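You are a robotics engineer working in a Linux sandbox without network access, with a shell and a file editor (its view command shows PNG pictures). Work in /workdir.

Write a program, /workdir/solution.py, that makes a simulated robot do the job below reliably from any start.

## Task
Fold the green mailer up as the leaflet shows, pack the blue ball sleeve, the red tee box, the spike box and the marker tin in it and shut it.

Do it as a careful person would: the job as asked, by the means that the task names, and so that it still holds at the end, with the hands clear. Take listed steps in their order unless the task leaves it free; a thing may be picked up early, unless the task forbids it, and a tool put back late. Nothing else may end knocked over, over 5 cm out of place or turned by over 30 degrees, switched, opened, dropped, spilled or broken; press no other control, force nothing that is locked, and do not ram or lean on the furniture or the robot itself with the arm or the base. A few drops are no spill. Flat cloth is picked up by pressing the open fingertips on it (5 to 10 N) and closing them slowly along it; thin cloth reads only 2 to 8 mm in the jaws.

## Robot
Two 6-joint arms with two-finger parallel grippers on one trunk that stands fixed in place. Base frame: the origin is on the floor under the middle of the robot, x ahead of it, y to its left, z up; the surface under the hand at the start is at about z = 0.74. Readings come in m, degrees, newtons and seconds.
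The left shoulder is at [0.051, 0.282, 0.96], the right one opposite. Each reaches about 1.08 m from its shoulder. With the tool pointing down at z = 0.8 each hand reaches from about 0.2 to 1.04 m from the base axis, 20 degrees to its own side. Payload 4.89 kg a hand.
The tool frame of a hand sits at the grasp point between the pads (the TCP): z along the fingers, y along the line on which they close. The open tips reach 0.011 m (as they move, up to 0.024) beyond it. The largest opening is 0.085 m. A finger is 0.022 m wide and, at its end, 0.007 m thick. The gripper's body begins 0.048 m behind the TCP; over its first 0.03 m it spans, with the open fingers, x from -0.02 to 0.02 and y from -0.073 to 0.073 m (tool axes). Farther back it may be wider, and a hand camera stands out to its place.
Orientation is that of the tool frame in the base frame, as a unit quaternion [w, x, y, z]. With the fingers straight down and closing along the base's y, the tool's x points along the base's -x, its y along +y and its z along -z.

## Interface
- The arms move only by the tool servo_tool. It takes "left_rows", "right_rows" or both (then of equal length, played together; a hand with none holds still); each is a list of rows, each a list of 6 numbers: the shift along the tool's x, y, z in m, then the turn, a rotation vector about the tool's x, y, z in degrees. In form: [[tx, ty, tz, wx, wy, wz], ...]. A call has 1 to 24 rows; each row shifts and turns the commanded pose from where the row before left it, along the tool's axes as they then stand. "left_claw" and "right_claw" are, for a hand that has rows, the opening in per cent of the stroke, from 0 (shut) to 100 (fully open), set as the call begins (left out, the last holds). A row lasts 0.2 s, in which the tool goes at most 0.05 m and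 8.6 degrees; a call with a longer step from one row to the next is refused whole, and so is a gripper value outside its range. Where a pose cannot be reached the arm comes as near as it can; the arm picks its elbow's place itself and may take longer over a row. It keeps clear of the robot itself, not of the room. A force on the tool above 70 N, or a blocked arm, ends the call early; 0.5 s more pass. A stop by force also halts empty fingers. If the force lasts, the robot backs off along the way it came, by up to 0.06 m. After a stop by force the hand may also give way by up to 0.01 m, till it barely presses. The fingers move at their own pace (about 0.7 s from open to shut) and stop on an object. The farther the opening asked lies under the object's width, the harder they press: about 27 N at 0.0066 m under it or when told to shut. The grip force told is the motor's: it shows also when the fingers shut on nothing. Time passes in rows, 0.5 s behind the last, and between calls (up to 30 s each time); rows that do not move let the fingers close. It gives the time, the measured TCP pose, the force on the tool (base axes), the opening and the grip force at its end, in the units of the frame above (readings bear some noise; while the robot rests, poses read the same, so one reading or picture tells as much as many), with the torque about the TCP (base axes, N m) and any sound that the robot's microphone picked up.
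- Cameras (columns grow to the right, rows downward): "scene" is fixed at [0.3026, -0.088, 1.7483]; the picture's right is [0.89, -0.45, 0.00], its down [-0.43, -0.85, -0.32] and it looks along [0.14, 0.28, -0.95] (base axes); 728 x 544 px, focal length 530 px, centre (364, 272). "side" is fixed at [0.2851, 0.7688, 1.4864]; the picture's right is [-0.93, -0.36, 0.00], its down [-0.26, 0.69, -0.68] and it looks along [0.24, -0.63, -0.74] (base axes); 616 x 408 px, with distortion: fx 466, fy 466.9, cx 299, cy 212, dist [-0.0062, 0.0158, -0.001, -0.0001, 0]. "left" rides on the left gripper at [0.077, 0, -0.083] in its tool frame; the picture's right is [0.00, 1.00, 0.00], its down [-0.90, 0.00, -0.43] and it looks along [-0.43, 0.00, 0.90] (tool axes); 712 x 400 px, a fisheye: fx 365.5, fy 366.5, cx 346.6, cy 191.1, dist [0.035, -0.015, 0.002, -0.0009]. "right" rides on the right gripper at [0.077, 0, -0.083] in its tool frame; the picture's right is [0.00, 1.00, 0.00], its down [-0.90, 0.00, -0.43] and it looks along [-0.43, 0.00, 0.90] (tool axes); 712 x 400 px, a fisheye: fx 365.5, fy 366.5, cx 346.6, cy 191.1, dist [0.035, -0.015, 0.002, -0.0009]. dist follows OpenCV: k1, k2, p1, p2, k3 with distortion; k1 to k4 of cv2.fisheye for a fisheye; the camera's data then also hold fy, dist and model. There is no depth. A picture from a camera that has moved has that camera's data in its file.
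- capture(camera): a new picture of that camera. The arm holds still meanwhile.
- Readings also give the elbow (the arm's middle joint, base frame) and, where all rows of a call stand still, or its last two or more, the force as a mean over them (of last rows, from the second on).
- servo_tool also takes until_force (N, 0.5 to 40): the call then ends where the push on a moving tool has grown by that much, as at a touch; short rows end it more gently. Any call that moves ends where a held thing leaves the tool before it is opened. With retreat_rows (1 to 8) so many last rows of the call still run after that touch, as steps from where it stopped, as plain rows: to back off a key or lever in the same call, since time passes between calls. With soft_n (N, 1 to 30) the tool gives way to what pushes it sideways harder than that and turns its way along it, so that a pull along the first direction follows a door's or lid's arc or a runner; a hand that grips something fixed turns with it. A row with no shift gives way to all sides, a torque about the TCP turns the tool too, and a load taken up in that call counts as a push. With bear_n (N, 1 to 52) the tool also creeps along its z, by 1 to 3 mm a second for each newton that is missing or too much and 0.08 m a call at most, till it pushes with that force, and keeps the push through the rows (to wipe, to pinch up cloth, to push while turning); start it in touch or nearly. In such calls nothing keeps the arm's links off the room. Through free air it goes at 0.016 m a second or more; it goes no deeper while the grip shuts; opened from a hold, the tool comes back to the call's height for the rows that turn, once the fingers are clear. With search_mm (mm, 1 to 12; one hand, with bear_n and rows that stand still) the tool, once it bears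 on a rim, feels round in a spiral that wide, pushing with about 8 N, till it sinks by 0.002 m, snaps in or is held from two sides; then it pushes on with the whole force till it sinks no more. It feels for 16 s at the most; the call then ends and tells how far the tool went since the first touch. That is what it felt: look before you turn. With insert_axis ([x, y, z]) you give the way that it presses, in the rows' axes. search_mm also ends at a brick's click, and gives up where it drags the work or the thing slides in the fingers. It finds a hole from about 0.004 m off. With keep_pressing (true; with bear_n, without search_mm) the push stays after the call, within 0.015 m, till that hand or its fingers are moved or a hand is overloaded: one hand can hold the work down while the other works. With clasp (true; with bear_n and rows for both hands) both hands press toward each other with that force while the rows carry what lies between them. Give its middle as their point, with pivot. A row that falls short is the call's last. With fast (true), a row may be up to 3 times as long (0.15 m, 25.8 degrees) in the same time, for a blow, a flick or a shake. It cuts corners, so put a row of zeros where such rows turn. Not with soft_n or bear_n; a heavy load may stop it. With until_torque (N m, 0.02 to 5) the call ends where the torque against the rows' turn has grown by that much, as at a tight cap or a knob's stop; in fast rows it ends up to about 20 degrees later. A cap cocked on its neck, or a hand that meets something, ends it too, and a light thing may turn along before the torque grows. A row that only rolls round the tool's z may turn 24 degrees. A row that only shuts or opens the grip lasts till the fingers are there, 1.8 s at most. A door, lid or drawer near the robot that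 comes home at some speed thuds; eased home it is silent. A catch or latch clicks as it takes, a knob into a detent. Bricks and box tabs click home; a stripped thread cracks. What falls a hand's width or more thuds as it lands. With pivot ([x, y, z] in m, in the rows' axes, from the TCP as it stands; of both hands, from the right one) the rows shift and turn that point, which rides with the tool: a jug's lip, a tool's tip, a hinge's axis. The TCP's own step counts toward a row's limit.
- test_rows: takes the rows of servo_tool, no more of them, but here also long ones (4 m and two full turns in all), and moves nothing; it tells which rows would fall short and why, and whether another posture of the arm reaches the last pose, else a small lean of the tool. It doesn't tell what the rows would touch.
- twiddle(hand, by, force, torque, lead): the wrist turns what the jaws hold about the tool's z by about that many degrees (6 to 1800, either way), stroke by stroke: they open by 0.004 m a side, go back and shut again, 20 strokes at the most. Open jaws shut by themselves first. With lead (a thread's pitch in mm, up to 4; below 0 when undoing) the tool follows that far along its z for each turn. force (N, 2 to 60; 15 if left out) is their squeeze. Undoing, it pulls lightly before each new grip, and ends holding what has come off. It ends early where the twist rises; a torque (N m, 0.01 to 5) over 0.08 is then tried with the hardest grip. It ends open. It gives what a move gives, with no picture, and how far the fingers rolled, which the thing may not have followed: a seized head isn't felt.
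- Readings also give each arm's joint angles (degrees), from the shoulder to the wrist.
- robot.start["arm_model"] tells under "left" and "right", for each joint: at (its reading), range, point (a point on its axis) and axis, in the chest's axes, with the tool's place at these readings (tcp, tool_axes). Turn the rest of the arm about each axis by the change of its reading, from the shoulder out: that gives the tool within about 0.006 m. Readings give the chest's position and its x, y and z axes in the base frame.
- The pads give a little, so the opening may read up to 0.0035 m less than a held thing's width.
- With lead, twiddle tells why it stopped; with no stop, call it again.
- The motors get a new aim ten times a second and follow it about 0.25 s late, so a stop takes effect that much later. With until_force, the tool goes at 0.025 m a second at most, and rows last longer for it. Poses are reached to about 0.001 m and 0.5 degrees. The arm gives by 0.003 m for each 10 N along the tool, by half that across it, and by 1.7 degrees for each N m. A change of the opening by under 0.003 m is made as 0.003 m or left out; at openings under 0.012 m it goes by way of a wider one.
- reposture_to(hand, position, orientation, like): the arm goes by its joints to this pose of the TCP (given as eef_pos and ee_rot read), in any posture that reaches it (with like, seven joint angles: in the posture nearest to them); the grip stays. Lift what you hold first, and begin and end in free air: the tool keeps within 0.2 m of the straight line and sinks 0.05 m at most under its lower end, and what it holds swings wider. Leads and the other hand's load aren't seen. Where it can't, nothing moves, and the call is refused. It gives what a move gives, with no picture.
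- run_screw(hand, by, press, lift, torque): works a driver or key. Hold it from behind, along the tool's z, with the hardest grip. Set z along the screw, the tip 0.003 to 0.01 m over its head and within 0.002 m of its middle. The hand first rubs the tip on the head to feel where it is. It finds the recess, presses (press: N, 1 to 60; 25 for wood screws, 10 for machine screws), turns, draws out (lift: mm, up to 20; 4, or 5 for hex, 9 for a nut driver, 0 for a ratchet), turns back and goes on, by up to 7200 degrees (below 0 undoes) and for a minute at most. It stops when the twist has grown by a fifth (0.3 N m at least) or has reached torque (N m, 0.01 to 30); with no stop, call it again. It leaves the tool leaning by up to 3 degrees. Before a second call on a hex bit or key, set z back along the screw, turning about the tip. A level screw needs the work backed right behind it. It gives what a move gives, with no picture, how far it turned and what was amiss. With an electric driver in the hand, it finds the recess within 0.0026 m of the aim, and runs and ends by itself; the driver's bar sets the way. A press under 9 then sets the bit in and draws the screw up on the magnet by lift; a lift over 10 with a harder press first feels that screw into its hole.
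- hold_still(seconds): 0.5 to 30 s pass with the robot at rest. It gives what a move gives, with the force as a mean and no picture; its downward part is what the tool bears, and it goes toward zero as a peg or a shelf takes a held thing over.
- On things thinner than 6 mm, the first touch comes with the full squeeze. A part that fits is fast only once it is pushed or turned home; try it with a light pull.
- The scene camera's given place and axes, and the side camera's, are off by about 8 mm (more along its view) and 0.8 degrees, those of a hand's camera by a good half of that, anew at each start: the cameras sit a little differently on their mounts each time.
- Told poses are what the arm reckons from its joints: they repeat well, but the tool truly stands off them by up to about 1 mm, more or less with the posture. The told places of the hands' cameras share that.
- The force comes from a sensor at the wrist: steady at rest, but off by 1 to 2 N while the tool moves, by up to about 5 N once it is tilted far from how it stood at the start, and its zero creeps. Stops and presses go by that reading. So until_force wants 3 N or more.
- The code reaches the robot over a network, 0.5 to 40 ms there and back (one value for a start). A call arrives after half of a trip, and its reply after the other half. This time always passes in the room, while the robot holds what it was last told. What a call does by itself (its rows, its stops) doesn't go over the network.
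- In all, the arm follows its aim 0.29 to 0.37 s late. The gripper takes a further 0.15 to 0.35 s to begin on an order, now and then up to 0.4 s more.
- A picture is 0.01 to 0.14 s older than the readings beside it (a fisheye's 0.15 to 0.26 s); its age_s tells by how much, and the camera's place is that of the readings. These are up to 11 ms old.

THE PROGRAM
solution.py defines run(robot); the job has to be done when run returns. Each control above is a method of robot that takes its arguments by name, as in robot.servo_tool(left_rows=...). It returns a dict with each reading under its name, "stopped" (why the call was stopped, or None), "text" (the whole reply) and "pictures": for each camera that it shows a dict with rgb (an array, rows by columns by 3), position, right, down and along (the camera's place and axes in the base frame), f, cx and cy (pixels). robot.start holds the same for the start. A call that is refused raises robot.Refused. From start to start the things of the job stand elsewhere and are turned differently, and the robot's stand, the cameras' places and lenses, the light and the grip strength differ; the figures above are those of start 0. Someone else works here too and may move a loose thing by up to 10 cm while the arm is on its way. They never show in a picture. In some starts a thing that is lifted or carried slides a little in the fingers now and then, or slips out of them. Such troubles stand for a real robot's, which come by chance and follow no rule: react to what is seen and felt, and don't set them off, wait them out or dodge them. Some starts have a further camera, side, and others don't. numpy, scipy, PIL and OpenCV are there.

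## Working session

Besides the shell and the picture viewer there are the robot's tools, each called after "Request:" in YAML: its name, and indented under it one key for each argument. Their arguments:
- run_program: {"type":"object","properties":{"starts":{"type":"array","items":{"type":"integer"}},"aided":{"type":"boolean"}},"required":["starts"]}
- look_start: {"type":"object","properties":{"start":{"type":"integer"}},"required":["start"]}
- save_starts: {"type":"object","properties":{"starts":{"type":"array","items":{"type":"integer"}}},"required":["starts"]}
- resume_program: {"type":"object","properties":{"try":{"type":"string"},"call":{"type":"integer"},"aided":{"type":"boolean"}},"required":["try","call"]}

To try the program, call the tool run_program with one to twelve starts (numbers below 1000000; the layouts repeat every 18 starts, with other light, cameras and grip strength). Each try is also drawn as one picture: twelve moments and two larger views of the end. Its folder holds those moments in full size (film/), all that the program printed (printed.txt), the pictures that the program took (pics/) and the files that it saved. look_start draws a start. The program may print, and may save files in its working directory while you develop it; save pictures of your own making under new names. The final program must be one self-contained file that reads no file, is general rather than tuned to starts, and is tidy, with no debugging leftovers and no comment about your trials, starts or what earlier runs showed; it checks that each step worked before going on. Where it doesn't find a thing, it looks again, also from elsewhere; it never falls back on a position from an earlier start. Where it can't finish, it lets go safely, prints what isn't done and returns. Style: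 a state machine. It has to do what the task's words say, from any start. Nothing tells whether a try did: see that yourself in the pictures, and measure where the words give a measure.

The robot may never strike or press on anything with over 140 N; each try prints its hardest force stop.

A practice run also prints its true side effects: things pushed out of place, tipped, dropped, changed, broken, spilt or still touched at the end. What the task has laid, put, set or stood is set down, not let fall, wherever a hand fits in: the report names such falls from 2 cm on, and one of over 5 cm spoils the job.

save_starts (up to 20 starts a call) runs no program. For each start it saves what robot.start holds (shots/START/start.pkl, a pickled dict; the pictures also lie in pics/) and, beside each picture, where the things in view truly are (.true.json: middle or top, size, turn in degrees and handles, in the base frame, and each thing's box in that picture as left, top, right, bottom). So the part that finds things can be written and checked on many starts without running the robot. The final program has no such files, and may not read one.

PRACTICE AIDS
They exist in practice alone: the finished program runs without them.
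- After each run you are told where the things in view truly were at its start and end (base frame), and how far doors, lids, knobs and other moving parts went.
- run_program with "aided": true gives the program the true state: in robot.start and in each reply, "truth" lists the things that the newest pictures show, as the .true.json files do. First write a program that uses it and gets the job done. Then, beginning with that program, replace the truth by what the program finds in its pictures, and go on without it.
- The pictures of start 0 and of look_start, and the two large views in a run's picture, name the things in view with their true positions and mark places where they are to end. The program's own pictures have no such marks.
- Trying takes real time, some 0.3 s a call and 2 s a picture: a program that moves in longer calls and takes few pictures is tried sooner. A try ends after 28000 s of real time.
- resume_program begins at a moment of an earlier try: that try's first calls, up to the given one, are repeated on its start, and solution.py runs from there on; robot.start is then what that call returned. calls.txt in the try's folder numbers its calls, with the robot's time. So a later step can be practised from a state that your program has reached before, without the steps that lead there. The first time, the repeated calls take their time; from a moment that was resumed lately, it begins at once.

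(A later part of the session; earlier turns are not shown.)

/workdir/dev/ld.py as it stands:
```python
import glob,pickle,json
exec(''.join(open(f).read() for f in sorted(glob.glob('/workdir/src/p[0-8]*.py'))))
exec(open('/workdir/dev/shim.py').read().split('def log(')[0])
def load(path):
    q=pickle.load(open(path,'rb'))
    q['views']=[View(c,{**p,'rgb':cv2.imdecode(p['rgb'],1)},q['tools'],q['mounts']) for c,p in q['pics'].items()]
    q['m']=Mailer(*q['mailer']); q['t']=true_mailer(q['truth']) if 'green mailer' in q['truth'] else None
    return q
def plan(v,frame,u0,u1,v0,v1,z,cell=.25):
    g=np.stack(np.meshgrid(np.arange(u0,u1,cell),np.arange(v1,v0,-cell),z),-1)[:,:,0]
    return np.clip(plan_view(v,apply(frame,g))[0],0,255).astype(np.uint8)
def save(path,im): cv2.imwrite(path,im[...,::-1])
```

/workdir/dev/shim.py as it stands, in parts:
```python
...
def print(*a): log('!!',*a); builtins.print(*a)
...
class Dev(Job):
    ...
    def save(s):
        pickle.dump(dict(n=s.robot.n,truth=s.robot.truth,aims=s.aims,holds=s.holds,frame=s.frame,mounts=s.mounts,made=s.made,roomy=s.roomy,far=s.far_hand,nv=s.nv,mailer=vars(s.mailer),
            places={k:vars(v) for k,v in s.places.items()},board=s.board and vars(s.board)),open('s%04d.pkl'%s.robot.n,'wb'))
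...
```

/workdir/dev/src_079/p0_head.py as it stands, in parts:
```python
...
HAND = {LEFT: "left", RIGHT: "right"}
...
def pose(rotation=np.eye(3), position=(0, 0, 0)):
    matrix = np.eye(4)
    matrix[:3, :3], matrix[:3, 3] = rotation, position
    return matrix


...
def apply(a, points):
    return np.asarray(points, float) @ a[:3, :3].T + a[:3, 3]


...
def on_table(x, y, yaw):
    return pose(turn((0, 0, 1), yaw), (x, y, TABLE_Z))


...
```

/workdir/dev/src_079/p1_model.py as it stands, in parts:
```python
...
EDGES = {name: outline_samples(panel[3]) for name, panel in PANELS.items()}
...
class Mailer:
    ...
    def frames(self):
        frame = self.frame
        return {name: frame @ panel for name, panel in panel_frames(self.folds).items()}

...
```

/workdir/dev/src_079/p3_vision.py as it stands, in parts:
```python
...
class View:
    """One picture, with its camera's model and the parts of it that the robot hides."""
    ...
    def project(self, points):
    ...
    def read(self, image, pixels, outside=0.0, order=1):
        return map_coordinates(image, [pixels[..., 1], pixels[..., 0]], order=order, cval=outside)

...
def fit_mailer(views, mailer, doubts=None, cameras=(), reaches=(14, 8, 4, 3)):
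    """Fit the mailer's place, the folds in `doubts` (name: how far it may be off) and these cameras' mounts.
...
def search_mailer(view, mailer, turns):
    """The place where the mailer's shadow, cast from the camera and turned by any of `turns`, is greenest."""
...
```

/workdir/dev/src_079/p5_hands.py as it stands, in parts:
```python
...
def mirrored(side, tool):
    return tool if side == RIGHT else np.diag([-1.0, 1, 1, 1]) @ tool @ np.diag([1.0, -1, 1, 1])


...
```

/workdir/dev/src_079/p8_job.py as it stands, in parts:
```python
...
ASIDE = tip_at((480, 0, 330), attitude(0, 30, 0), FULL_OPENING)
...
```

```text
truly, parts that move: green mailer left lid wing turns from 90 (shut) to 0 (open) degrees: 0 at the start, 0 to 155.6 on the way, 92.3 at the end; green mailer left back ear turns from 90 (shut) to 0 (open) degrees: 0 at the start, -14.6 to 153 on the way, 89.5 at the end; green mailer left inner wall turns from 90 (shut) to 0 (open) degrees: 0 at the start, 0 to 110.5 on the way, 87 at the end; green mailer left wall top turns from 90 (shut) to 0 (open) degrees: 0 at the start, -0.5 to 95.5 on the way, 92.4 at the end; green mailer left outer wall turns from 90 (shut) to 0 (open) degrees: -0 at the start, -0.3 to 90 on the way, 89.6 at the end; green mailer lid turns from 90 (shut) to 0 (open) degrees: -0 at the start, -47.4 to 91.4 on the way, 91.4 at the end; green mailer back wall turns from 90 (shut) to 0 (open) degrees: -0 at the start, -0 to 149.2 on the way, 91 at the end; green mailer tuck flap turns from 90 (shut) to 0 (open) degrees: -0 at the start, -38.6 to 121.7 on the way, 88.2 at the end
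The mailer is folded, packed and shut.

start 232: the program ran to its end; ended at 757 s after 485 calls; force stops 0; side effects: none; picture: runs/079_start232/film.png
truly, at the start (base frame, m): green mailer middle [0.356, 0.177, 0.741], turned -124.0 degrees; blue ball sleeve middle [0.525, -0.217, 0.772], turned -90.0 degrees; green mailer inside top [0.36, 0.174, 0.743], turned -124.0 degrees; red tee box middle [0.447, -0.218, 0.76], turned -90.0 degrees; spike box middle [0.37, -0.173, 0.762], turned -90.0 degrees; marker tin middle [0.371, -0.264, 0.759], turned -90.0 degrees; prize goods board middle [0.447, -0.218, 0.744], turned -90.0 degrees; mailer leaflet middle [0.822, 0.18, 0.873], turned -97.0 degrees; green mailer left lid wing middle [0.568, 0.171, 0.741], turned to 0.0 degrees (shut 90.0, open 0.0); green mailer left back ear middle [0.498, 0.228, 0.741], turned to 0.0 degrees (shut 90.0, open 0.0); green mailer lid middle [0.504, 0.076, 0.741], turned to -0.0 degrees (shut 90.0, open 0.0); green mailer tuck flap middle [0.574, 0.029, 0.741], turned to -0.0 degrees (shut 90.0, open 0.0); green mailer back wall middle [0.431, 0.126, 0.741], turned to -0.0 degrees (shut 90.0, open 0.0); green mailer left outer wall middle [0.432, 0.288, 0.741], turned to -0.0 degrees (shut 90.0, open 0.0); green mailer left wall top middle [0.452, 0.318, 0.741], turned to 0.0 degrees (shut 90.0, open 0.0); green mailer left inner wall middle [0.473, 0.348, 0.741], turned to 0.0 degrees (shut 90.0, open 0.0)
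truly, at the end (base frame, m): green mailer middle [0.42, 0.171, 0.741], turned -114.0 degrees; blue ball sleeve middle [0.448, 0.158, 0.766], turned -113.0 degrees; green mailer inside top [0.424, 0.169, 0.743], turned -114.0 degrees; red tee box middle [0.413, 0.211, 0.78], turned -114.0 degrees; spike box middle [0.418, 0.219, 0.756], turned -112.0 degrees; marker tin middle [0.394, 0.153, 0.753], turned -87.0 degrees; green mailer left wall top middle [0.459, 0.261, 0.808], turned to 90.4 degrees (shut 90.0, open 0.0); green mailer right wall top middle [0.381, 0.082, 0.808], turned to 90.6 degrees (shut 90.0, open 0.0); green mailer left outer wall middle [0.46, 0.264, 0.775], turned to 89.6 degrees (shut 90.0, open 0.0); green mailer right outer wall middle [0.38, 0.078, 0.775], turned to 89.6 degrees (shut 90.0, open 0.0); green mailer left lid wing middle [0.457, 0.251, 0.781], turned to 93.8 degrees (shut 90.0, open 0.0); green mailer left front ear middle [0.43, 0.273, 0.774], turned to 89.5 degrees (shut 90.0, open 0.0); green mailer right lid wing middle [0.386, 0.089, 0.781], turned to 91.7 degrees (shut 90.0, open 0.0); green mailer right front ear middle [0.352, 0.094, 0.774], turned to 89.5 degrees (shut 90.0, open 0.0); green mailer left inner wall middle [0.458, 0.257, 0.775], turned to 89.0 degrees (shut 90.0, open 0.0); green mailer right inner wall middle [0.382, 0.085, 0.775], turned to 88.7 degrees (shut 90.0, open 0.0)
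truly, parts that move: green mailer left lid wing turns from 90 (shut) to 0 (open) degrees: 0 at the start, 0 to 157.8 on the way, 93.8 at the end; green mailer left back ear turns from 90 (shut) to 0 (open) degrees: 0 at the start, -15.4 to 152.3 on the way, 89.5 at the end; green mailer lid turns from 90 (shut) to 0 (open) degrees: -0 at the start, -48.1 to 91.4 on the way, 91.4 at the end; green mailer tuck flap turns from 90 (shut) to 0 (open) degrees: -0 at the start, -38.4 to 120.3 on the way, 88.2 at the end; green mailer back wall turns from 90 (shut) to 0 (open) degrees: -0 at the start, -0 to 149.7 on the way, 91 at the end; green mailer left outer wall turns from 90 (shut) to 0 (open) degrees: -0 at the start, -0.1 to 90 on the way, 89.6 at the end; green mailer left wall top turns from 90 (shut) to 0 (open) degrees: 0 at the start, -0.5 to 92.7 on the way, 90.4 at the end; green mailer left inner wall turns from 90 (shut) to 0 (open) degrees: 0 at the start, 0 to 109.9 on the way, 89 at the end
The mailer is folded, packed and shut.

start 216: the program ran to its end; ended at 778 s after 487 calls; force stops 0; side effects: none; picture: runs/079_start216/film.png
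truly, at the start (base frame, m): green mailer middle [0.405, 0.245, 0.741], turned -118.0 degrees; blue ball sleeve middle [0.54, -0.038, 0.772], turned -6.0 degrees; green mailer inside top [0.408, 0.243, 0.743], turned -118.0 degrees; red tee box middle [0.531, -0.115, 0.76], turned -6.0 degrees; spike box middle [0.478, -0.187, 0.762], turned -6.0 degrees; marker tin middle [0.568, -0.197, 0.759], turned -6.0 degrees; green mailer left lid wing middle [0.616, 0.263, 0.741], turned to 0.0 degrees (shut 90.0, open 0.0); green mailer left back ear middle [0.54, 0.312, 0.741], turned to 0.0 degrees (shut 90.0, open 0.0); green mailer lid middle [0.563, 0.162, 0.741], turned to -0.0 degrees (shut 90.0, open 0.0); green mailer tuck flap middle [0.638, 0.122, 0.741], turned to -0.0 degrees (shut 90.0, open 0.0); mailer leaflet middle [0.903, 0.221, 0.873], turned -99.0 degrees; green mailer back wall middle [0.484, 0.203, 0.741], turned to -0.0 degrees (shut 90.0, open 0.0); green mailer left outer wall middle [0.467, 0.364, 0.741], turned to -0.0 degrees (shut 90.0, open 0.0); green mailer left wall top middle [0.484, 0.396, 0.741], turned to 0.0 degrees (shut 90.0, open 0.0); prize goods board middle [0.531, -0.115, 0.744], turned -6.0 degrees; green mailer left inner wall middle [0.501, 0.428, 0.741], turned to 0.0 degrees (shut 90.0, open 0.0)
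truly, at the end (base frame, m): green mailer middle [0.496, 0.33, 0.741], turned -92.0 degrees; blue ball sleeve middle [0.527, 0.327, 0.766], turned 88.0 degrees; green mailer inside top [0.5, 0.33, 0.743], turned -92.0 degrees; red tee box middle [0.476, 0.362, 0.78], turned 89.0 degrees; spike box middle [0.478, 0.374, 0.756], turned -90.0 degrees; marker tin middle [0.475, 0.305, 0.753], turned -6.0 degrees; green mailer right wall top middle [0.493, 0.232, 0.809], turned to 88.3 degrees (shut 90.0, open 0.0); green mailer left wall top middle [0.499, 0.428, 0.809], turned to 90.4 degrees (shut 90.0, open 0.0); green mailer right outer wall middle [0.493, 0.229, 0.775], turned to 89.6 degrees (shut 90.0, open 0.0); green mailer left outer wall middle [0.499, 0.431, 0.775], turned to 89.6 degrees (shut 90.0, open 0.0); green mailer right front ear middle [0.461, 0.233, 0.774], turned to 89.5 degrees (shut 90.0, open 0.0); green mailer right lid wing middle [0.494, 0.242, 0.781], turned to 92.6 degrees (shut 90.0, open 0.0); green mailer left lid wing middle [0.5, 0.418, 0.781], turned to 93.0 degrees (shut 90.0, open 0.0); green mailer right inner wall middle [0.493, 0.236, 0.776], turned to 91.1 degrees (shut 90.0, open 0.0); green mailer left front ear middle [0.467, 0.429, 0.774], turned to 89.5 degrees (shut 90.0, open 0.0); green mailer left inner wall middle [0.499, 0.424, 0.776], turned to 89.0 degrees (shut 90.0, open 0.0)
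truly, parts that move: green mailer left lid wing turns from 90 (shut) to 0 (open) degrees: 0 at the start, 0 to 156.7 on the way, 93 at the end; green mailer left back ear turns from 90 (shut) to 0 (open) degrees: 0 at the start, -12.8 to 152.9 on the way, 89.5 at the end; green mailer lid turns from 90 (shut) to 0 (open) degrees: -0 at the start, -47.3 to 91.4 on the way, 91.4 at the end; green mailer tuck flap turns from 90 (shut) to 0 (open) degrees: -0 at the start, -37.8 to 121.5 on the way, 88.2 at the end; green mailer back wall turns from 90 (shut) to 0 (open) degrees: -0 at the start, -0 to 148.3 on the way, 91 at the end; green mailer left outer wall turns from 90 (shut) to 0 (open) degrees: -0 at the start, -0.6 to 90.4 on the way, 89.6 at the end; green mailer left wall top turns from 90 (shut) to 0 (open) degrees: 0 at the start, -0.5 to 91.9 on the way, 90.4 at the end; green mailer left inner wall turns from 90 (shut) to 0 (open) degrees: 0 at the start, 0 to 110.5 on the way, 89 at the end
The mailer is folded, packed and shut.

start 226: the program ran to its end; ended at 16 s after 30 calls; force stops 0; side effects: none; picture: runs/079_start226/film.png
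truly, at the start (base frame, m): green mailer middle [0.714, 0.184, 0.741], turned -117.0 degrees; blue ball sleeve middle [0.801, -0.135, 0.772], turned -75.0 degrees; green mailer inside top [0.717, 0.182, 0.743], turned -117.0 degrees; red tee box middle [0.726, -0.155, 0.76], turned -75.0 degrees; spike box middle [0.64, -0.131, 0.762], turned -75.0 degrees; marker tin middle [0.663, -0.219, 0.759], turned -75.0 degrees; green mailer front wall middle [0.634, 0.225, 0.741], turned to 0.0 degrees (shut 90.0, open 0.0); green mailer left front ear middle [0.69, 0.334, 0.741], turned to -0.0 degrees (shut 90.0, open 0.0); green mailer left outer wall middle [0.774, 0.304, 0.741], turned to -0.0 degrees (shut 90.0, open 0.0); green mailer left wall top middle [0.791, 0.337, 0.741], turned to 0.0 degrees (shut 90.0, open 0.0); green mailer right front ear middle [0.579, 0.115, 0.741], turned to -0.0 degrees (shut 90.0, open 0.0); green mailer left inner wall middle [0.807, 0.369, 0.741], turned to 0.0 degrees (shut 90.0, open 0.0); green mailer back wall middle [0.794, 0.143, 0.741], turned to -0.0 degrees (shut 90.0, open 0.0); green mailer left back ear middle [0.848, 0.253, 0.741], turned to 0.0 degrees (shut 90.0, open 0.0); green mailer right outer wall middle [0.653, 0.064, 0.741], turned to -0.0 degrees (shut 90.0, open 0.0); prize goods board middle [0.726, -0.155, 0.744], turned -75.0 degrees
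truly, at the end (base frame, m): green mailer middle [0.714, 0.184, 0.741], turned -117.0 degrees; blue ball sleeve middle [0.801, -0.135, 0.772], turned -75.0 degrees; green mailer inside top [0.717, 0.182, 0.743], turned -117.0 degrees; red tee box middle [0.726, -0.155, 0.76], turned -75.0 degrees; spike box middle [0.64, -0.131, 0.762], turned -75.0 degrees; marker tin middle [0.663, -0.219, 0.759], turned -75.0 degrees
truly, parts that move: green mailer front wall turns from 90 (shut) to 0 (open) degrees: 0 at the start, 0 to 0 on the way, 0 at the end; green mailer left front ear turns from 90 (shut) to 0 (open) degrees: -0 at the start, -0 to -0 on the way, -0 at the end; green mailer left outer wall turns from 90 (shut) to 0 (open) degrees: -0 at the start, -0 to -0 on the way, -0 at the end; green mailer left wall top turns from 90 (shut) to 0 (open) degrees: 0 at the start, 0 to 0 on the way, 0 at the end; green mailer right front ear turns from 90 (shut) to 0 (open) degrees: -0 at the start, -0 to -0 on the way, -0 at the end; green mailer left inner wall turns from 90 (shut) to 0 (open) degrees: 0 at the start, 0 to 0 on the way, 0 at the end; green mailer back wall turns from 90 (shut) to 0 (open) degrees: -0 at the start, -0 to -0 on the way, -0 at the end; green mailer left back ear turns from 90 (shut) to 0 (open) degrees: 0 at the start, 0 to 0 on the way, 0 at the end
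survey: the mailer is not to be seen
survey: the mailer is not to be seen
survey: the mailer is not to be seen
survey: the mailer is not to be seen
survey: the mailer is not to be seen
survey: the mailer is not to be seen
Not done: survey; crease the back; raise the front wall; raise the back wall; fold the left back ear; fold the left front ear; fold the right back ear; fold the right front ear; square the walls; lift the right wall; crease the right wall; latch the right wall; lift the left wall; crease the left wall; latch the left wall; open the lid; ball sleeve; push the sleeve back; spike box; push the spike box aside; marker tin; tee box; fold the right wing; fold the left wing; shut the lid; seat the lid

start 225: the program ran to its end; ended at 911 s after 558 calls; force stops 0; side effects: none; picture: runs/079_start225/film.png
truly, at the start (base frame, m): green mailer middle [0.772, 0.101, 0.741], turned -166.0 degrees; blue ball sleeve middle [0.442, -0.01, 0.772], turned 36.0 degrees; green mailer inside top [0.773, 0.097, 0.743], turned -166.0 degrees; red tee box middle [0.488, -0.073, 0.76], turned 36.0 degrees; spike box middle [0.498, -0.161, 0.762], turned 36.0 degrees; marker tin middle [0.571, -0.107, 0.759], turned 36.0 degrees; prize goods board middle [0.488, -0.073, 0.744], turned 36.0 degrees; green mailer right front ear middle [0.631, 0.156, 0.741], turned to -0.0 degrees (shut 90.0, open 0.0); green mailer right wall top middle [0.606, 0.058, 0.741], turned to 0.0 degrees (shut 90.0, open 0.0); green mailer right outer wall middle [0.641, 0.067, 0.741], turned to -0.0 degrees (shut 90.0, open 0.0); green mailer right inner wall middle [0.571, 0.049, 0.741], turned to 0.0 degrees (shut 90.0, open 0.0); green mailer front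 wall middle [0.749, 0.188, 0.741], turned to 0.0 degrees (shut 90.0, open 0.0); green mailer right lid wing middle [0.706, -0.101, 0.741], turned to 0.0 degrees (shut 90.0, open 0.0); green mailer right back ear middle [0.675, -0.016, 0.741], turned to 0.0 degrees (shut 90.0, open 0.0); green mailer left front ear middle [0.868, 0.217, 0.741], turned to -0.0 degrees (shut 90.0, open 0.0); green mailer tuck flap middle [0.837, -0.154, 0.741], turned to -0.0 degrees (shut 90.0, open 0.0)
truly, at the end (base frame, m): green mailer middle [0.703, 0.063, 0.741], turned -87.0 degrees; blue ball sleeve middle [0.733, 0.062, 0.766], turned 93.0 degrees; green mailer inside top [0.707, 0.063, 0.743], turned -87.0 degrees; red tee box middle [0.678, 0.095, 0.78], turned 93.0 degrees; spike box middle [0.681, 0.108, 0.756], turned -86.0 degrees; marker tin middle [0.681, 0.036, 0.753], turned 33.0 degrees; green mailer left wall top middle [0.698, 0.161, 0.809], turned to 89.5 degrees (shut 90.0, open 0.0); green mailer right wall top middle [0.708, -0.035, 0.808], turned to 90.6 degrees (shut 90.0, open 0.0); green mailer right outer wall middle [0.708, -0.038, 0.775], turned to 89.6 degrees (shut 90.0, open 0.0); green mailer left outer wall middle [0.698, 0.164, 0.775], turned to 89.6 degrees (shut 90.0, open 0.0); green mailer right front ear middle [0.676, -0.036, 0.774], turned to 89.5 degrees (shut 90.0, open 0.0); green mailer right lid wing middle [0.709, -0.025, 0.781], turned to 92.5 degrees (shut 90.0, open 0.0); green mailer left lid wing middle [0.7, 0.151, 0.781], turned to 93.2 degrees (shut 90.0, open 0.0); green mailer left front ear middle [0.666, 0.159, 0.774], turned to 89.5 degrees (shut 90.0, open 0.0); green mailer right inner wall middle [0.708, -0.031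, 0.775], turned to 88.8 degrees (shut 90.0, open 0.0); green mailer left inner wall middle [0.698, 0.157, 0.776], turned to 89.9 degrees (shut 90.0, open 0.0)
truly, parts that move: green mailer right front ear turns from 90 (shut) to 0 (open) degrees: -0 at the start, -25.8 to 160.7 on the way, 89.5 at the end; green mailer right wall top turns from 90 (shut) to 0 (open) degrees: 0 at the start, -0.5 to 97.5 on the way, 90.6 at the end; green mailer right outer wall turns from 90 (shut) to 0 (open) degrees: -0 at the start, -0.5 to 90.4 on the way, 89.6 at the end; green mailer right inner wall turns from 90 (shut) to 0 (open) degrees: 0 at the start, 0 to 109 on the way, 88.8 at the end; green mailer front wall turns from 90 (shut) to 0 (open) degrees: 0 at the start, 0 to 147.3 on the way, 89.3 at the end; green mailer right lid wing turns from 90 (shut) to 0 (open) degrees: 0 at the start, -0.5 to 155.6 on the way, 92.5 at the end; green mailer right back ear turns from 90 (shut) to 0 (open) degrees: 0 at the start, -9.9 to 157.5 on the way, 89.5 at the end; green mailer left front ear turns from 90 (shut) to 0 (open) degrees: -0 at the start, -25.8 to 161.4 on the way, 89.5 at the end
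fold the right wing: a pose is out of reach
The mailer is folded, packed and shut.

start 217: the program ran to its end; ended at 780 s after 484 calls; force stops 0; side effects: none; picture: runs/079_start217/film.png
truly, at the start (base frame, m): green mailer middle [0.414, 0.267, 0.741], turned -76.0 degrees; blue ball sleeve middle [0.357, -0.177, 0.772], turned 96.0 degrees; green mailer inside top [0.418, 0.268, 0.743], turned -76.0 degrees; red tee box middle [0.434, -0.168, 0.76], turned 96.0 degrees; spike box middle [0.516, -0.205, 0.762], turned 96.0 degrees; marker tin middle [0.506, -0.114, 0.759], turned 96.0 degrees; green mailer lid middle [0.587, 0.31, 0.741], turned to -0.0 degrees (shut 90.0, open 0.0); green mailer tuck flap middle [0.669, 0.331, 0.741], turned to -0.0 degrees (shut 90.0, open 0.0); green mailer left lid wing middle [0.56, 0.421, 0.741], turned to 0.0 degrees (shut 90.0, open 0.0); green mailer back wall middle [0.502, 0.289, 0.741], turned to -0.0 degrees (shut 90.0, open 0.0); green mailer left back ear middle [0.47, 0.407, 0.741], turned to 0.0 degrees (shut 90.0, open 0.0); green mailer right lid wing middle [0.615, 0.199, 0.741], turned to 0.0 degrees (shut 90.0, open 0.0); mailer leaflet middle [0.864, 0.251, 0.873], turned -87.0 degrees; green mailer right back ear middle [0.53, 0.169, 0.741], turned to 0.0 degrees (shut 90.0, open 0.0); prize goods board middle [0.434, -0.168, 0.744], turned 96.0 degrees; green mailer left outer wall middle [0.382, 0.397, 0.741], turned to -0.0 degrees (shut 90.0, open 0.0)
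truly, at the end (base frame, m): green mailer middle [0.449, 0.214, 0.741], turned -106.0 degrees; blue ball sleeve middle [0.479, 0.205, 0.766], turned 74.0 degrees; green mailer inside top [0.453, 0.212, 0.743], turned -106.0 degrees; red tee box middle [0.447, 0.25, 0.78], turned 74.0 degrees; spike box middle [0.443, 0.261, 0.756], turned 74.0 degrees; marker tin middle [0.421, 0.193, 0.753], turned 97.0 degrees; green mailer left wall top middle [0.477, 0.307, 0.808], turned to 90.8 degrees (shut 90.0, open 0.0); green mailer right wall top middle [0.422, 0.12, 0.809], turned to 85.7 degrees (shut 90.0, open 0.0); green mailer left outer wall middle [0.478, 0.311, 0.775], turned to 89.6 degrees (shut 90.0, open 0.0); green mailer right outer wall middle [0.421, 0.117, 0.775], turned to 89.6 degrees (shut 90.0, open 0.0); green mailer left lid wing middle [0.476, 0.298, 0.781], turned to 92.9 degrees (shut 90.0, open 0.0); green mailer left front ear middle [0.446, 0.316, 0.774], turned to 89.5 degrees (shut 90.0, open 0.0); green mailer right lid wing middle [0.426, 0.128, 0.781], turned to 91.7 degrees (shut 90.0, open 0.0); green mailer right front ear middle [0.392, 0.129, 0.774], turned to 89.5 degrees (shut 90.0, open 0.0); green mailer left inner wall middle [0.476, 0.304, 0.775], turned to 88.6 degrees (shut 90.0, open 0.0); green mailer right inner wall middle [0.423, 0.123, 0.776], turned to 93.7 degrees (shut 90.0, open 0.0)
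truly, parts that move: green mailer lid turns from 90 (shut) to 0 (open) degrees: -0 at the start, -47.3 to 91.4 on the way, 91.4 at the end; green mailer tuck flap turns from 90 (shut) to 0 (open) degrees: -0 at the start, -38.4 to 124.9 on the way, 88.2 at the end; green mailer left lid wing turns from 90 (shut) to 0 (open) degrees: 0 at the start, 0 to 156.7 on the way, 92.9 at the end; green mailer back wall turns from 90 (shut) to 0 (open) degrees: -0 at the start, -0 to 148.8 on the way, 91 at the end; green mailer left back ear turns from 90 (shut) to 0 (open) degrees: 0 at the start, -13.7 to 153.5 on the way, 89.5 at the end; green mailer right lid wing turns from 90 (shut) to 0 (open) degrees: 0 at the start, 0 to 154.9 on the way, 91.7 at the end; green mailer right back ear turns from 90 (shut) to 0 (open) degrees: 0 at the start, -30 to 154.5 on the way, 89.5 at the end; green mailer left outer wall turns from 90 (shut) to 0 (open) degrees: -0 at the start, -0.5 to 90 on the way, 89.6 at the end
The mailer is folded, packed and shut.

start 219: the program ran to its end; ended at 800 s after 515 calls; force stops 0; side effects: none; picture: runs/079_start219/film.png
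truly, at the start (base frame, m): green mailer middle [0.351, 0.211, 0.741], turned -108.0 degrees; blue ball sleeve middle [0.539, -0.109, 0.772], turned -82.0 degrees; green mailer inside top [0.355, 0.209, 0.743], turned -108.0 degrees; red tee box middle [0.462, -0.12, 0.76], turned -82.0 degrees; spike box middle [0.38, -0.085, 0.762], turned -82.0 degrees; marker tin middle [0.392, -0.176, 0.759], turned -82.0 degrees; prize goods board middle [0.462, -0.12, 0.744], turned -82.0 degrees; green mailer lid middle [0.52, 0.154, 0.741], turned to -0.0 degrees (shut 90.0, open 0.0); green mailer left lid wing middle [0.556, 0.263, 0.741], turned to 0.0 degrees (shut 90.0, open 0.0); green mailer back wall middle [0.436, 0.182, 0.741], turned to -0.0 degrees (shut 90.0, open 0.0); green mailer left back ear middle [0.474, 0.299, 0.741], turned to 0.0 degrees (shut 90.0, open 0.0); green mailer tuck flap middle [0.601, 0.128, 0.741], turned to -0.0 degrees (shut 90.0, open 0.0); green mailer right lid wing middle [0.484, 0.046, 0.741], turned to 0.0 degrees (shut 90.0, open 0.0); green mailer left outer wall middle [0.393, 0.338, 0.741], turned to -0.0 degrees (shut 90.0, open 0.0); green mailer right back ear middle [0.396, 0.066, 0.741], turned to 0.0 degrees (shut 90.0, open 0.0); green mailer left wall top middle [0.405, 0.373, 0.741], turned to 0.0 degrees (shut 90.0, open 0.0)
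truly, at the end (base frame, m): green mailer middle [0.516, 0.289, 0.741], turned -97.0 degrees; blue ball sleeve middle [0.547, 0.286, 0.766], turned -97.0 degrees; green mailer inside top [0.52, 0.289, 0.743], turned -97.0 degrees; red tee box middle [0.501, 0.326, 0.78], turned -97.0 degrees; spike box middle [0.501, 0.337, 0.756], turned -96.0 degrees; marker tin middle [0.495, 0.266, 0.753], turned -82.0 degrees; green mailer left wall top middle [0.528, 0.386, 0.808], turned to 92.9 degrees (shut 90.0, open 0.0); green mailer right wall top middle [0.505, 0.192, 0.809], turned to 87.2 degrees (shut 90.0, open 0.0); green mailer left outer wall middle [0.528, 0.389, 0.775], turned to 89.6 degrees (shut 90.0, open 0.0); green mailer right outer wall middle [0.505, 0.189, 0.775], turned to 89.6 degrees (shut 90.0, open 0.0); green mailer left lid wing middle [0.528, 0.377, 0.781], turned to 92.3 degrees (shut 90.0, open 0.0); green mailer left front ear middle [0.496, 0.39, 0.774], turned to 89.5 degrees (shut 90.0, open 0.0); green mailer right front ear middle [0.473, 0.196, 0.774], turned to 89.5 degrees (shut 90.0, open 0.0); green mailer left inner wall middle [0.527, 0.382, 0.775], turned to 86.5 degrees (shut 90.0, open 0.0); green mailer right lid wing middle [0.507, 0.202, 0.781], turned to 93.6 degrees (shut 90.0, open 0.0); green mailer right inner wall middle [0.505, 0.196, 0.776], turned to 92.1 degrees (shut 90.0, open 0.0)
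truly, parts that move: green mailer lid turns from 90 (shut) to 0 (open) degrees: -0 at the start, -47 to 91.4 on the way, 91.4 at the end; green mailer left lid wing turns from 90 (shut) to 0 (open) degrees: 0 at the start, 0 to 155.6 on the way, 92.3 at the end; green mailer back wall turns from 90 (shut) to 0 (open) degrees: -0 at the start, -0 to 148.4 on the way, 91.1 at the end; green mailer left back ear turns from 90 (shut) to 0 (open) degrees: 0 at the start, -12.9 to 153.2 on the way, 89.5 at the end; green mailer tuck flap turns from 90 (shut) to 0 (open) degrees: -0 at the start, -38.5 to 124 on the way, 88.3 at the end; green mailer right lid wing turns from 90 (shut) to 0 (open) degrees: 0 at the start, -0.2 to 157.4 on the way, 93.6 at the end; green mailer left outer wall turns from 90 (shut) to 0 (open) degrees: -0 at the start, -0.4 to 90 on the way, 89.6 at the end; green mailer right back ear turns from 90 (shut) to 0 (open) degrees: 0 at the start, -28.3 to 154 on the way, 89.5 at the end
crease the back: the mailer has been moved
The mailer is folded, packed and shut.

start 221: the program ran to its end; ended at 741 s after 444 calls; force stops 0; side effects: none; picture: runs/079_start221/film.png
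truly, at the start (base frame, m): green mailer middle [0.448, 0.218, 0.741], turned -102.0 degrees; blue ball sleeve middle [0.356, -0.271, 0.772], turned 88.0 degrees; green mailer inside top [0.452, 0.217, 0.743], turned -102.0 degrees; red tee box middle [0.434, -0.274, 0.76], turned 88.0 degrees; spike box middle [0.509, -0.322, 0.762], turned 88.0 degrees; marker tin middle [0.512, -0.231, 0.759], turned 88.0 degrees; green mailer lid middle [0.623, 0.182, 0.741], turned to -0.0 degrees (shut 90.0, open 0.0); green mailer tuck flap middle [0.706, 0.165, 0.741], turned to -0.0 degrees (shut 90.0, open 0.0); green mailer left lid wing middle [0.646, 0.294, 0.741], turned to 0.0 degrees (shut 90.0, open 0.0); green mailer back wall middle [0.537, 0.2, 0.741], turned to -0.0 degrees (shut 90.0, open 0.0); green mailer left back ear middle [0.56, 0.32, 0.741], turned to 0.0 degrees (shut 90.0, open 0.0); green mailer right lid wing middle [0.6, 0.07, 0.741], turned to 0.0 degrees (shut 90.0, open 0.0); green mailer right back ear middle [0.511, 0.08, 0.741], turned to 0.0 degrees (shut 90.0, open 0.0); green mailer left outer wall middle [0.475, 0.35, 0.741], turned to -0.0 degrees (shut 90.0, open 0.0); green mailer left wall top middle [0.483, 0.386, 0.741], turned to 0.0 degrees (shut 90.0, open 0.0); green mailer left inner wall middle [0.49, 0.421, 0.741], turned to 0.0 degrees (shut 90.0, open 0.0)
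truly, at the end (base frame, m): green mailer middle [0.463, 0.224, 0.741], turned -104.0 degrees; blue ball sleeve middle [0.493, 0.215, 0.766], turned 76.0 degrees; green mailer inside top [0.467, 0.223, 0.743], turned -104.0 degrees; red tee box middle [0.45, 0.259, 0.78], turned 77.0 degrees; spike box middle [0.453, 0.272, 0.756], turned 78.0 degrees; marker tin middle [0.436, 0.203, 0.753], turned 86.0 degrees; green mailer left wall top middle [0.486, 0.319, 0.808], turned to 92.7 degrees (shut 90.0, open 0.0); green mailer right wall top middle [0.44, 0.129, 0.809], turned to 89.9 degrees (shut 90.0, open 0.0); green mailer left outer wall middle [0.487, 0.322, 0.775], turned to 89.6 degrees (shut 90.0, open 0.0); green mailer right outer wall middle [0.439, 0.125, 0.775], turned to 89.6 degrees (shut 90.0, open 0.0); green mailer left lid wing middle [0.485, 0.309, 0.781], turned to 92.4 degrees (shut 90.0, open 0.0); green mailer left front ear middle [0.455, 0.326, 0.774], turned to 89.5 degrees (shut 90.0, open 0.0); green mailer right lid wing middle [0.444, 0.137, 0.781], turned to 91.6 degrees (shut 90.0, open 0.0); green mailer right front ear middle [0.409, 0.136, 0.774], turned to 89.5 degrees (shut 90.0, open 0.0); green mailer left inner wall middle [0.485, 0.315, 0.775], turned to 86.7 degrees (shut 90.0, open 0.0); green mailer right inner wall middle [0.441, 0.132, 0.776], turned to 89.5 degrees (shut 90.0, open 0.0)
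truly, parts that move: green mailer lid turns from 90 (shut) to 0 (open) degrees: -0 at the start, -48.5 to 91.4 on the way, 91.4 at the end; green mailer tuck flap turns from 90 (shut) to 0 (open) degrees: -0 at the start, -38.6 to 116.9 on the way, 88.3 at the end; green mailer left lid wing turns from 90 (shut) to 0 (open) degrees: 0 at the start, 0 to 156.6 on the way, 92.4 at the end; green mailer back wall turns from 90 (shut) to 0 (open) degrees: -0 at the start, -0 to 148 on the way, 91.1 at the end; green mailer left back ear turns from 90 (shut) to 0 (open) degrees: 0 at the start, -12.4 to 152.4 on the way, 89.5 at the end; green mailer right lid wing turns from 90 (shut) to 0 (open) degrees: 0 at the start, 0 to 154.4 on the way, 91.6 at the end; green mailer right back ear turns from 90 (shut) to 0 (open) degrees: 0 at the start, -27.8 to 153.3 on the way, 89.5 at the end; green mailer left outer wall turns from 90 (shut) to 0 (open) degrees: -0 at the start, -0.5 to 90.4 on the way, 89.6 at the end
The mailer is folded, packed and shut.

start 228: the program ran to its end; ended at 775 s after 483 calls; force stops 0; side effects: none; picture: runs/079_start228/film.png
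truly, at the start (base frame, m): green mailer middle [0.408, 0.099, 0.741], turned -85.0 degrees; blue ball sleeve middle [0.39, -0.316, 0.772], turned 127.0 degrees; green mailer inside top [0.412, 0.099, 0.743], turned -85.0 degrees; red tee box middle [0.452, -0.269, 0.76], turned 127.0 degrees; spike box middle [0.541, -0.258, 0.762], turned 127.0 degrees; marker tin middle [0.485, -0.185, 0.759], turned 127.0 degrees; mailer leaflet middle [0.833, 0.102, 0.873], turned -76.0 degrees; prize goods board middle [0.452, -0.269, 0.744], turned 127.0 degrees; green mailer tuck flap middle [0.671, 0.122, 0.741], turned to -0.0 degrees (shut 90.0, open 0.0); green mailer lid middle [0.586, 0.115, 0.741], turned to -0.0 degrees (shut 90.0, open 0.0); green mailer left lid wing middle [0.576, 0.228, 0.741], turned to 0.0 degrees (shut 90.0, open 0.0); green mailer back wall middle [0.498, 0.107, 0.741], turned to -0.0 degrees (shut 90.0, open 0.0); green mailer right lid wing middle [0.596, 0.001, 0.741], turned to 0.0 degrees (shut 90.0, open 0.0); green mailer left back ear middle [0.486, 0.229, 0.741], turned to 0.0 degrees (shut 90.0, open 0.0); green mailer right inner wall middle [0.426, -0.108, 0.741], turned to 0.0 degrees (shut 90.0, open 0.0); green mailer right wall top middle [0.423, -0.072, 0.741], turned to 0.0 degrees (shut 90.0, open 0.0)
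truly, at the end (base frame, m): green mailer middle [0.41, 0.101, 0.741], turned -105.0 degrees; blue ball sleeve middle [0.439, 0.093, 0.766], turned -105.0 degrees; green mailer inside top [0.414, 0.1, 0.743], turned -105.0 degrees; red tee box middle [0.401, 0.141, 0.78], turned -105.0 degrees; spike box middle [0.401, 0.15, 0.756], turned 76.0 degrees; marker tin middle [0.383, 0.081, 0.753], turned 128.0 degrees; green mailer left wall top middle [0.436, 0.195, 0.808], turned to 91.1 degrees (shut 90.0, open 0.0); green mailer right wall top middle [0.385, 0.007, 0.808], turned to 91.4 degrees (shut 90.0, open 0.0); green mailer left outer wall middle [0.437, 0.199, 0.775], turned to 89.6 degrees (shut 90.0, open 0.0); green mailer right outer wall middle [0.384, 0.004, 0.775], turned to 89.6 degrees (shut 90.0, open 0.0); green mailer left lid wing middle [0.435, 0.186, 0.781], turned to 92.8 degrees (shut 90.0, open 0.0); green mailer right front ear middle [0.354, 0.015, 0.774], turned to 89.5 degrees (shut 90.0, open 0.0); green mailer left front ear middle [0.405, 0.204, 0.774], turned to 89.5 degrees (shut 90.0, open 0.0); green mailer right lid wing middle [0.389, 0.015, 0.781], turned to 92.5 degrees (shut 90.0, open 0.0); green mailer left inner wall middle [0.435, 0.192, 0.775], turned to 88.3 degrees (shut 90.0, open 0.0); green mailer right inner wall middle [0.386, 0.011, 0.775], turned to 88.0 degrees (shut 90.0, open 0.0)
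truly, parts that move: green mailer tuck flap turns from 90 (shut) to 0 (open) degrees: -0 at the start, -38.9 to 121.9 on the way, 88.1 at the end; green mailer lid turns from 90 (shut) to 0 (open) degrees: -0 at the start, -46.3 to 91.5 on the way, 91.5 at the end; green mailer left lid wing turns from 90 (shut) to 0 (open) degrees: 0 at the start, 0 to 156.5 on the way, 92.8 at the end; green mailer back wall turns from 90 (shut) to 0 (open) degrees: -0 at the start, -0 to 148.9 on the way, 90.9 at the end; green mailer right lid wing turns from 90 (shut) to 0 (open) degrees: 0 at the start, -1.3 to 156 on the way, 92.5 at the end; green mailer left back ear turns from 90 (shut) to 0 (open) degrees: 0 at the start, -13.8 to 154.3 on the way, 89.5 at the end; green mailer right inner wall turns from 90 (shut) to 0 (open) degrees: 0 at the start, 0 to 108.2 on the way, 88 at the end; green mailer right wall top turns from 90 (shut) to 0 (open) degrees: 0 at the start, -0.6 to 98 on the way, 91.4 at the end
The mailer is folded, packed and shut.

start 230: the program ran to its end; ended at 805 s after 502 calls; force stops 0; side effects: none; picture: runs/079_start230/film.png
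truly, at the start (base frame, m): green mailer middle [0.358, 0.204, 0.741], turned -77.0 degrees; blue ball sleeve middle [0.53, -0.075, 0.772], turned -62.0 degrees; green mailer inside top [0.361, 0.205, 0.743], turned -77.0 degrees; red tee box middle [0.461, -0.112, 0.76], turned -62.0 degrees; spike box middle [0.372, -0.108, 0.762], turned -62.0 degrees; marker tin middle [0.415, -0.188, 0.759], turned -62.0 degrees; prize goods board middle [0.461, -0.112, 0.744], turned -62.0 degrees; mailer leaflet middle [0.867, 0.242, 0.873], turned -89.0 degrees; green mailer tuck flap middle [0.614, 0.265, 0.741], turned to -0.0 degrees (shut 90.0, open 0.0); green mailer lid middle [0.531, 0.245, 0.741], turned to -0.0 degrees (shut 90.0, open 0.0); green mailer right inner wall middle [0.406, 0.002, 0.741], turned to 0.0 degrees (shut 90.0, open 0.0); green mailer left lid wing middle [0.505, 0.356, 0.741], turned to 0.0 degrees (shut 90.0, open 0.0); green mailer right lid wing middle [0.558, 0.134, 0.741], turned to 0.0 degrees (shut 90.0, open 0.0); green mailer right wall top middle [0.397, 0.037, 0.741], turned to 0.0 degrees (shut 90.0, open 0.0); green mailer back wall middle [0.445, 0.225, 0.741], turned to -0.0 degrees (shut 90.0, open 0.0); green mailer right back ear middle [0.472, 0.105, 0.741], turned to 0.0 degrees (shut 90.0, open 0.0)
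truly, at the end (base frame, m): green mailer middle [0.399, 0.142, 0.741], turned -126.0 degrees; blue ball sleeve middle [0.425, 0.124, 0.766], turned 54.0 degrees; green mailer inside top [0.402, 0.14, 0.743], turned -126.0 degrees; red tee box middle [0.405, 0.183, 0.78], turned 53.0 degrees; spike box middle [0.407, 0.192, 0.756], turned -124.0 degrees; marker tin middle [0.37, 0.132, 0.753], turned -60.0 degrees; green mailer right wall top middle [0.342, 0.063, 0.809], turned to 89.5 degrees (shut 90.0, open 0.0); green mailer left wall top middle [0.456, 0.221, 0.808], turned to 90.9 degrees (shut 90.0, open 0.0); green mailer right outer wall middle [0.34, 0.06, 0.775], turned to 89.6 degrees (shut 90.0, open 0.0); green mailer left outer wall middle [0.458, 0.224, 0.775], turned to 89.6 degrees (shut 90.0, open 0.0); green mailer right front ear middle [0.316, 0.081, 0.774], turned to 89.5 degrees (shut 90.0, open 0.0); green mailer right lid wing middle [0.349, 0.07, 0.781], turned to 93.5 degrees (shut 90.0, open 0.0); green mailer right inner wall middle [0.344, 0.066, 0.776], turned to 89.9 degrees (shut 90.0, open 0.0); green mailer left lid wing middle [0.452, 0.213, 0.781], turned to 91.6 degrees (shut 90.0, open 0.0); green mailer left front ear middle [0.431, 0.24, 0.774], turned to 89.5 degrees (shut 90.0, open 0.0); green mailer left inner wall middle [0.454, 0.218, 0.775], turned to 88.4 degrees (shut 90.0, open 0.0)
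truly, parts that move: green mailer tuck flap turns from 90 (shut) to 0 (open) degrees: -0 at the start, -38.3 to 124.4 on the way, 88.3 at the end; green mailer lid turns from 90 (shut) to 0 (open) degrees: -0 at the start, -46.6 to 91.4 on the way, 91.3 at the end; green mailer right inner wall turns from 90 (shut) to 0 (open) degrees: 0 at the start, 0 to 108.2 on the way, 89.9 at the end; green mailer left lid wing turns from 90 (shut) to 0 (open) degrees: 0 at the start, 0 to 154.5 on the way, 91.6 at the end; green mailer right lid wing turns from 90 (shut) to 0 (open) degrees: 0 at the start, 0 to 158.1 on the way, 93.5 at the end; green mailer right wall top turns from 90 (shut) to 0 (open) degrees: 0 at the start, -0.7 to 97.7 on the way, 89.5 at the end; green mailer back wall turns from 90 (shut) to 0 (open) degrees: -0 at the start, -0 to 148.5 on the way, 91.1 at the end; green mailer right back ear turns from 90 (shut) to 0 (open) degrees: 0 at the start, -28.7 to 156.5 on the way, 89.5 at the end
The mailer is folded, packed and shut.
```

```bash
cd /workdir; ls runs/079_start226/pics | tr '\n' ' '; cat > dev/w3.py <<'E'
exec(open('/workdir/dev/ld.py').read())
from PIL import Image
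def pic(path):
    j=json.load(open(path+'.json')); j['rgb']=np.array(Image.open(path+'.png').convert('RGB')); return j
E
cat runs/079_start226/pics/002_scene.json runs/079_start226/pics/003_scene.json 2>/dev/null | head -30; head -8 runs/079_start226/calls.txt
```

```text
000_left.json 000_left.png 000_right.json 000_right.png 000_scene.json 000_scene.png 000_side.json 000_side.png 003_scene.json 003_scene.png 004_left.json 004_left.png 005_right.json 005_right.png 008_scene.json 008_scene.png 009_left.json 009_left.png 010_right.json 010_right.png 013_scene.json 013_scene.png 014_left.json 014_left.png 015_right.json 015_right.png 018_scene.json 018_scene.png 019_left.json 019_left.png 020_right.json 020_right.png 023_scene.json 023_scene.png 024_left.json 024_left.png 025_right.json 025_right.png 028_scene.json 028_scene.png 029_left.json 029_left.png 030_right.json 030_right.png {"position": [0.4857, -0.145, 1.7005], "right": [0.7399, -0.6727, 0.0], "down": [-0.6366, -0.7001, -0.3235], "along": [0.2176, 0.2393, -0.9462], "f": 515.0, "cx": 364.0, "cy": 272.0, "age_s": 0.092}1 3.2 s servo_tool
2 4.2 s hold_still
3 4.3 s capture
4 4.3 s capture
5 4.4 s capture
6 5.6 s servo_tool
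7 6.6 s hold_still
8 6.6 s capture
```

```bash
cd /workdir; cat >> dev/w3.py <<'E'
d='runs/079_start226/pics/'
q=lambda p,r:pose(r,p)
tools={s:on_table(450,35,-90)@mirrored(s,ASIDE) for s in HAND}
v=View('scene',pic(d+'003_scene'),tools,{})
m=search_mailer(v,Mailer(0,0,0),range(0,360,10)); print(m)
m2,seen,_=fit_mailer([v],m); print(m2,seen)
m3,seen,_=fit_mailer([v],Mailer(714,184,-117)); print(m3,seen)
im=np.clip(v.rgb,0,255).astype(np.uint8).copy()
im[v.hidden>0]=im[v.hidden>0]//2+np.array([100,0,0],np.uint8)
for mm,c in ((m2,(255,0,255)),(m3,(255,255,0))):
  for n,f in mm.frames().items():
    cv2.polylines(im,[np.round(v.project(apply(f,EDGES[n][0]))).astype(np.int32)],True,c,1)
g=np.repeat(np.clip(v.green*8,0,255).astype(np.uint8)[...,None],3,2)
save('dev/o.png',np.hstack([im,g]))
E
python3 dev/w3.py
```

```text
Mailer(x=np.float64(40.0), y=np.float64(-760.0), yaw=0.0, folds={})
Mailer(x=np.float64(40.0), y=np.float64(-760.0), yaw=np.float64(0.0), folds={}) 0.0
Mailer(x=np.float64(714.0), y=np.float64(184.0), yaw=np.float64(-117.0), folds={}) 0.0
```

View /workdir/dev/o.png

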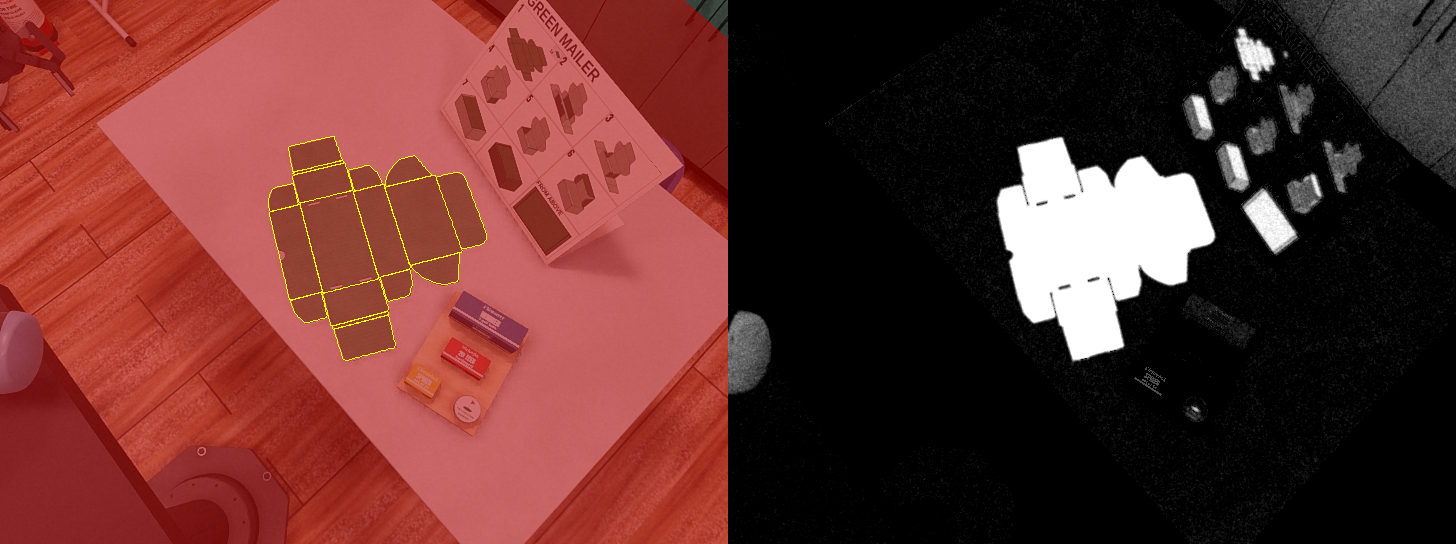

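```bash
cd /workdir; ls runs/079_start233/pics | grep right.png | tail -22 | tr '\n' ' '; python3 - <<'E'
import glob,cv2,numpy as np
fs=sorted(glob.glob('/workdir/runs/079_start233/pics/*_right.png'))[-16:-4]
ims=[cv2.putText(cv2.resize(cv2.imread(f)[:, 80:630],(440,320)),f[-13:-10],(5,25),0,.8,(0,0,255),2) for f in fs]
cv2.imwrite('/workdir/dev/o.png',np.vstack([np.hstack(ims[i:i+4]) for i in range(0,12,4)]))
E
```

```text
302_right.png 315_right.png 340_right.png 355_right.png 360_right.png 372_right.png 375_right.png 387_right.png 392_right.png 404_right.png 407_right.png 415_right.png 420_right.png 432_right.png 435_right.png 440_right.png 452_right.png 455_right.png 473_right.png 490_right.png 508_right.png 517_right.png 
```

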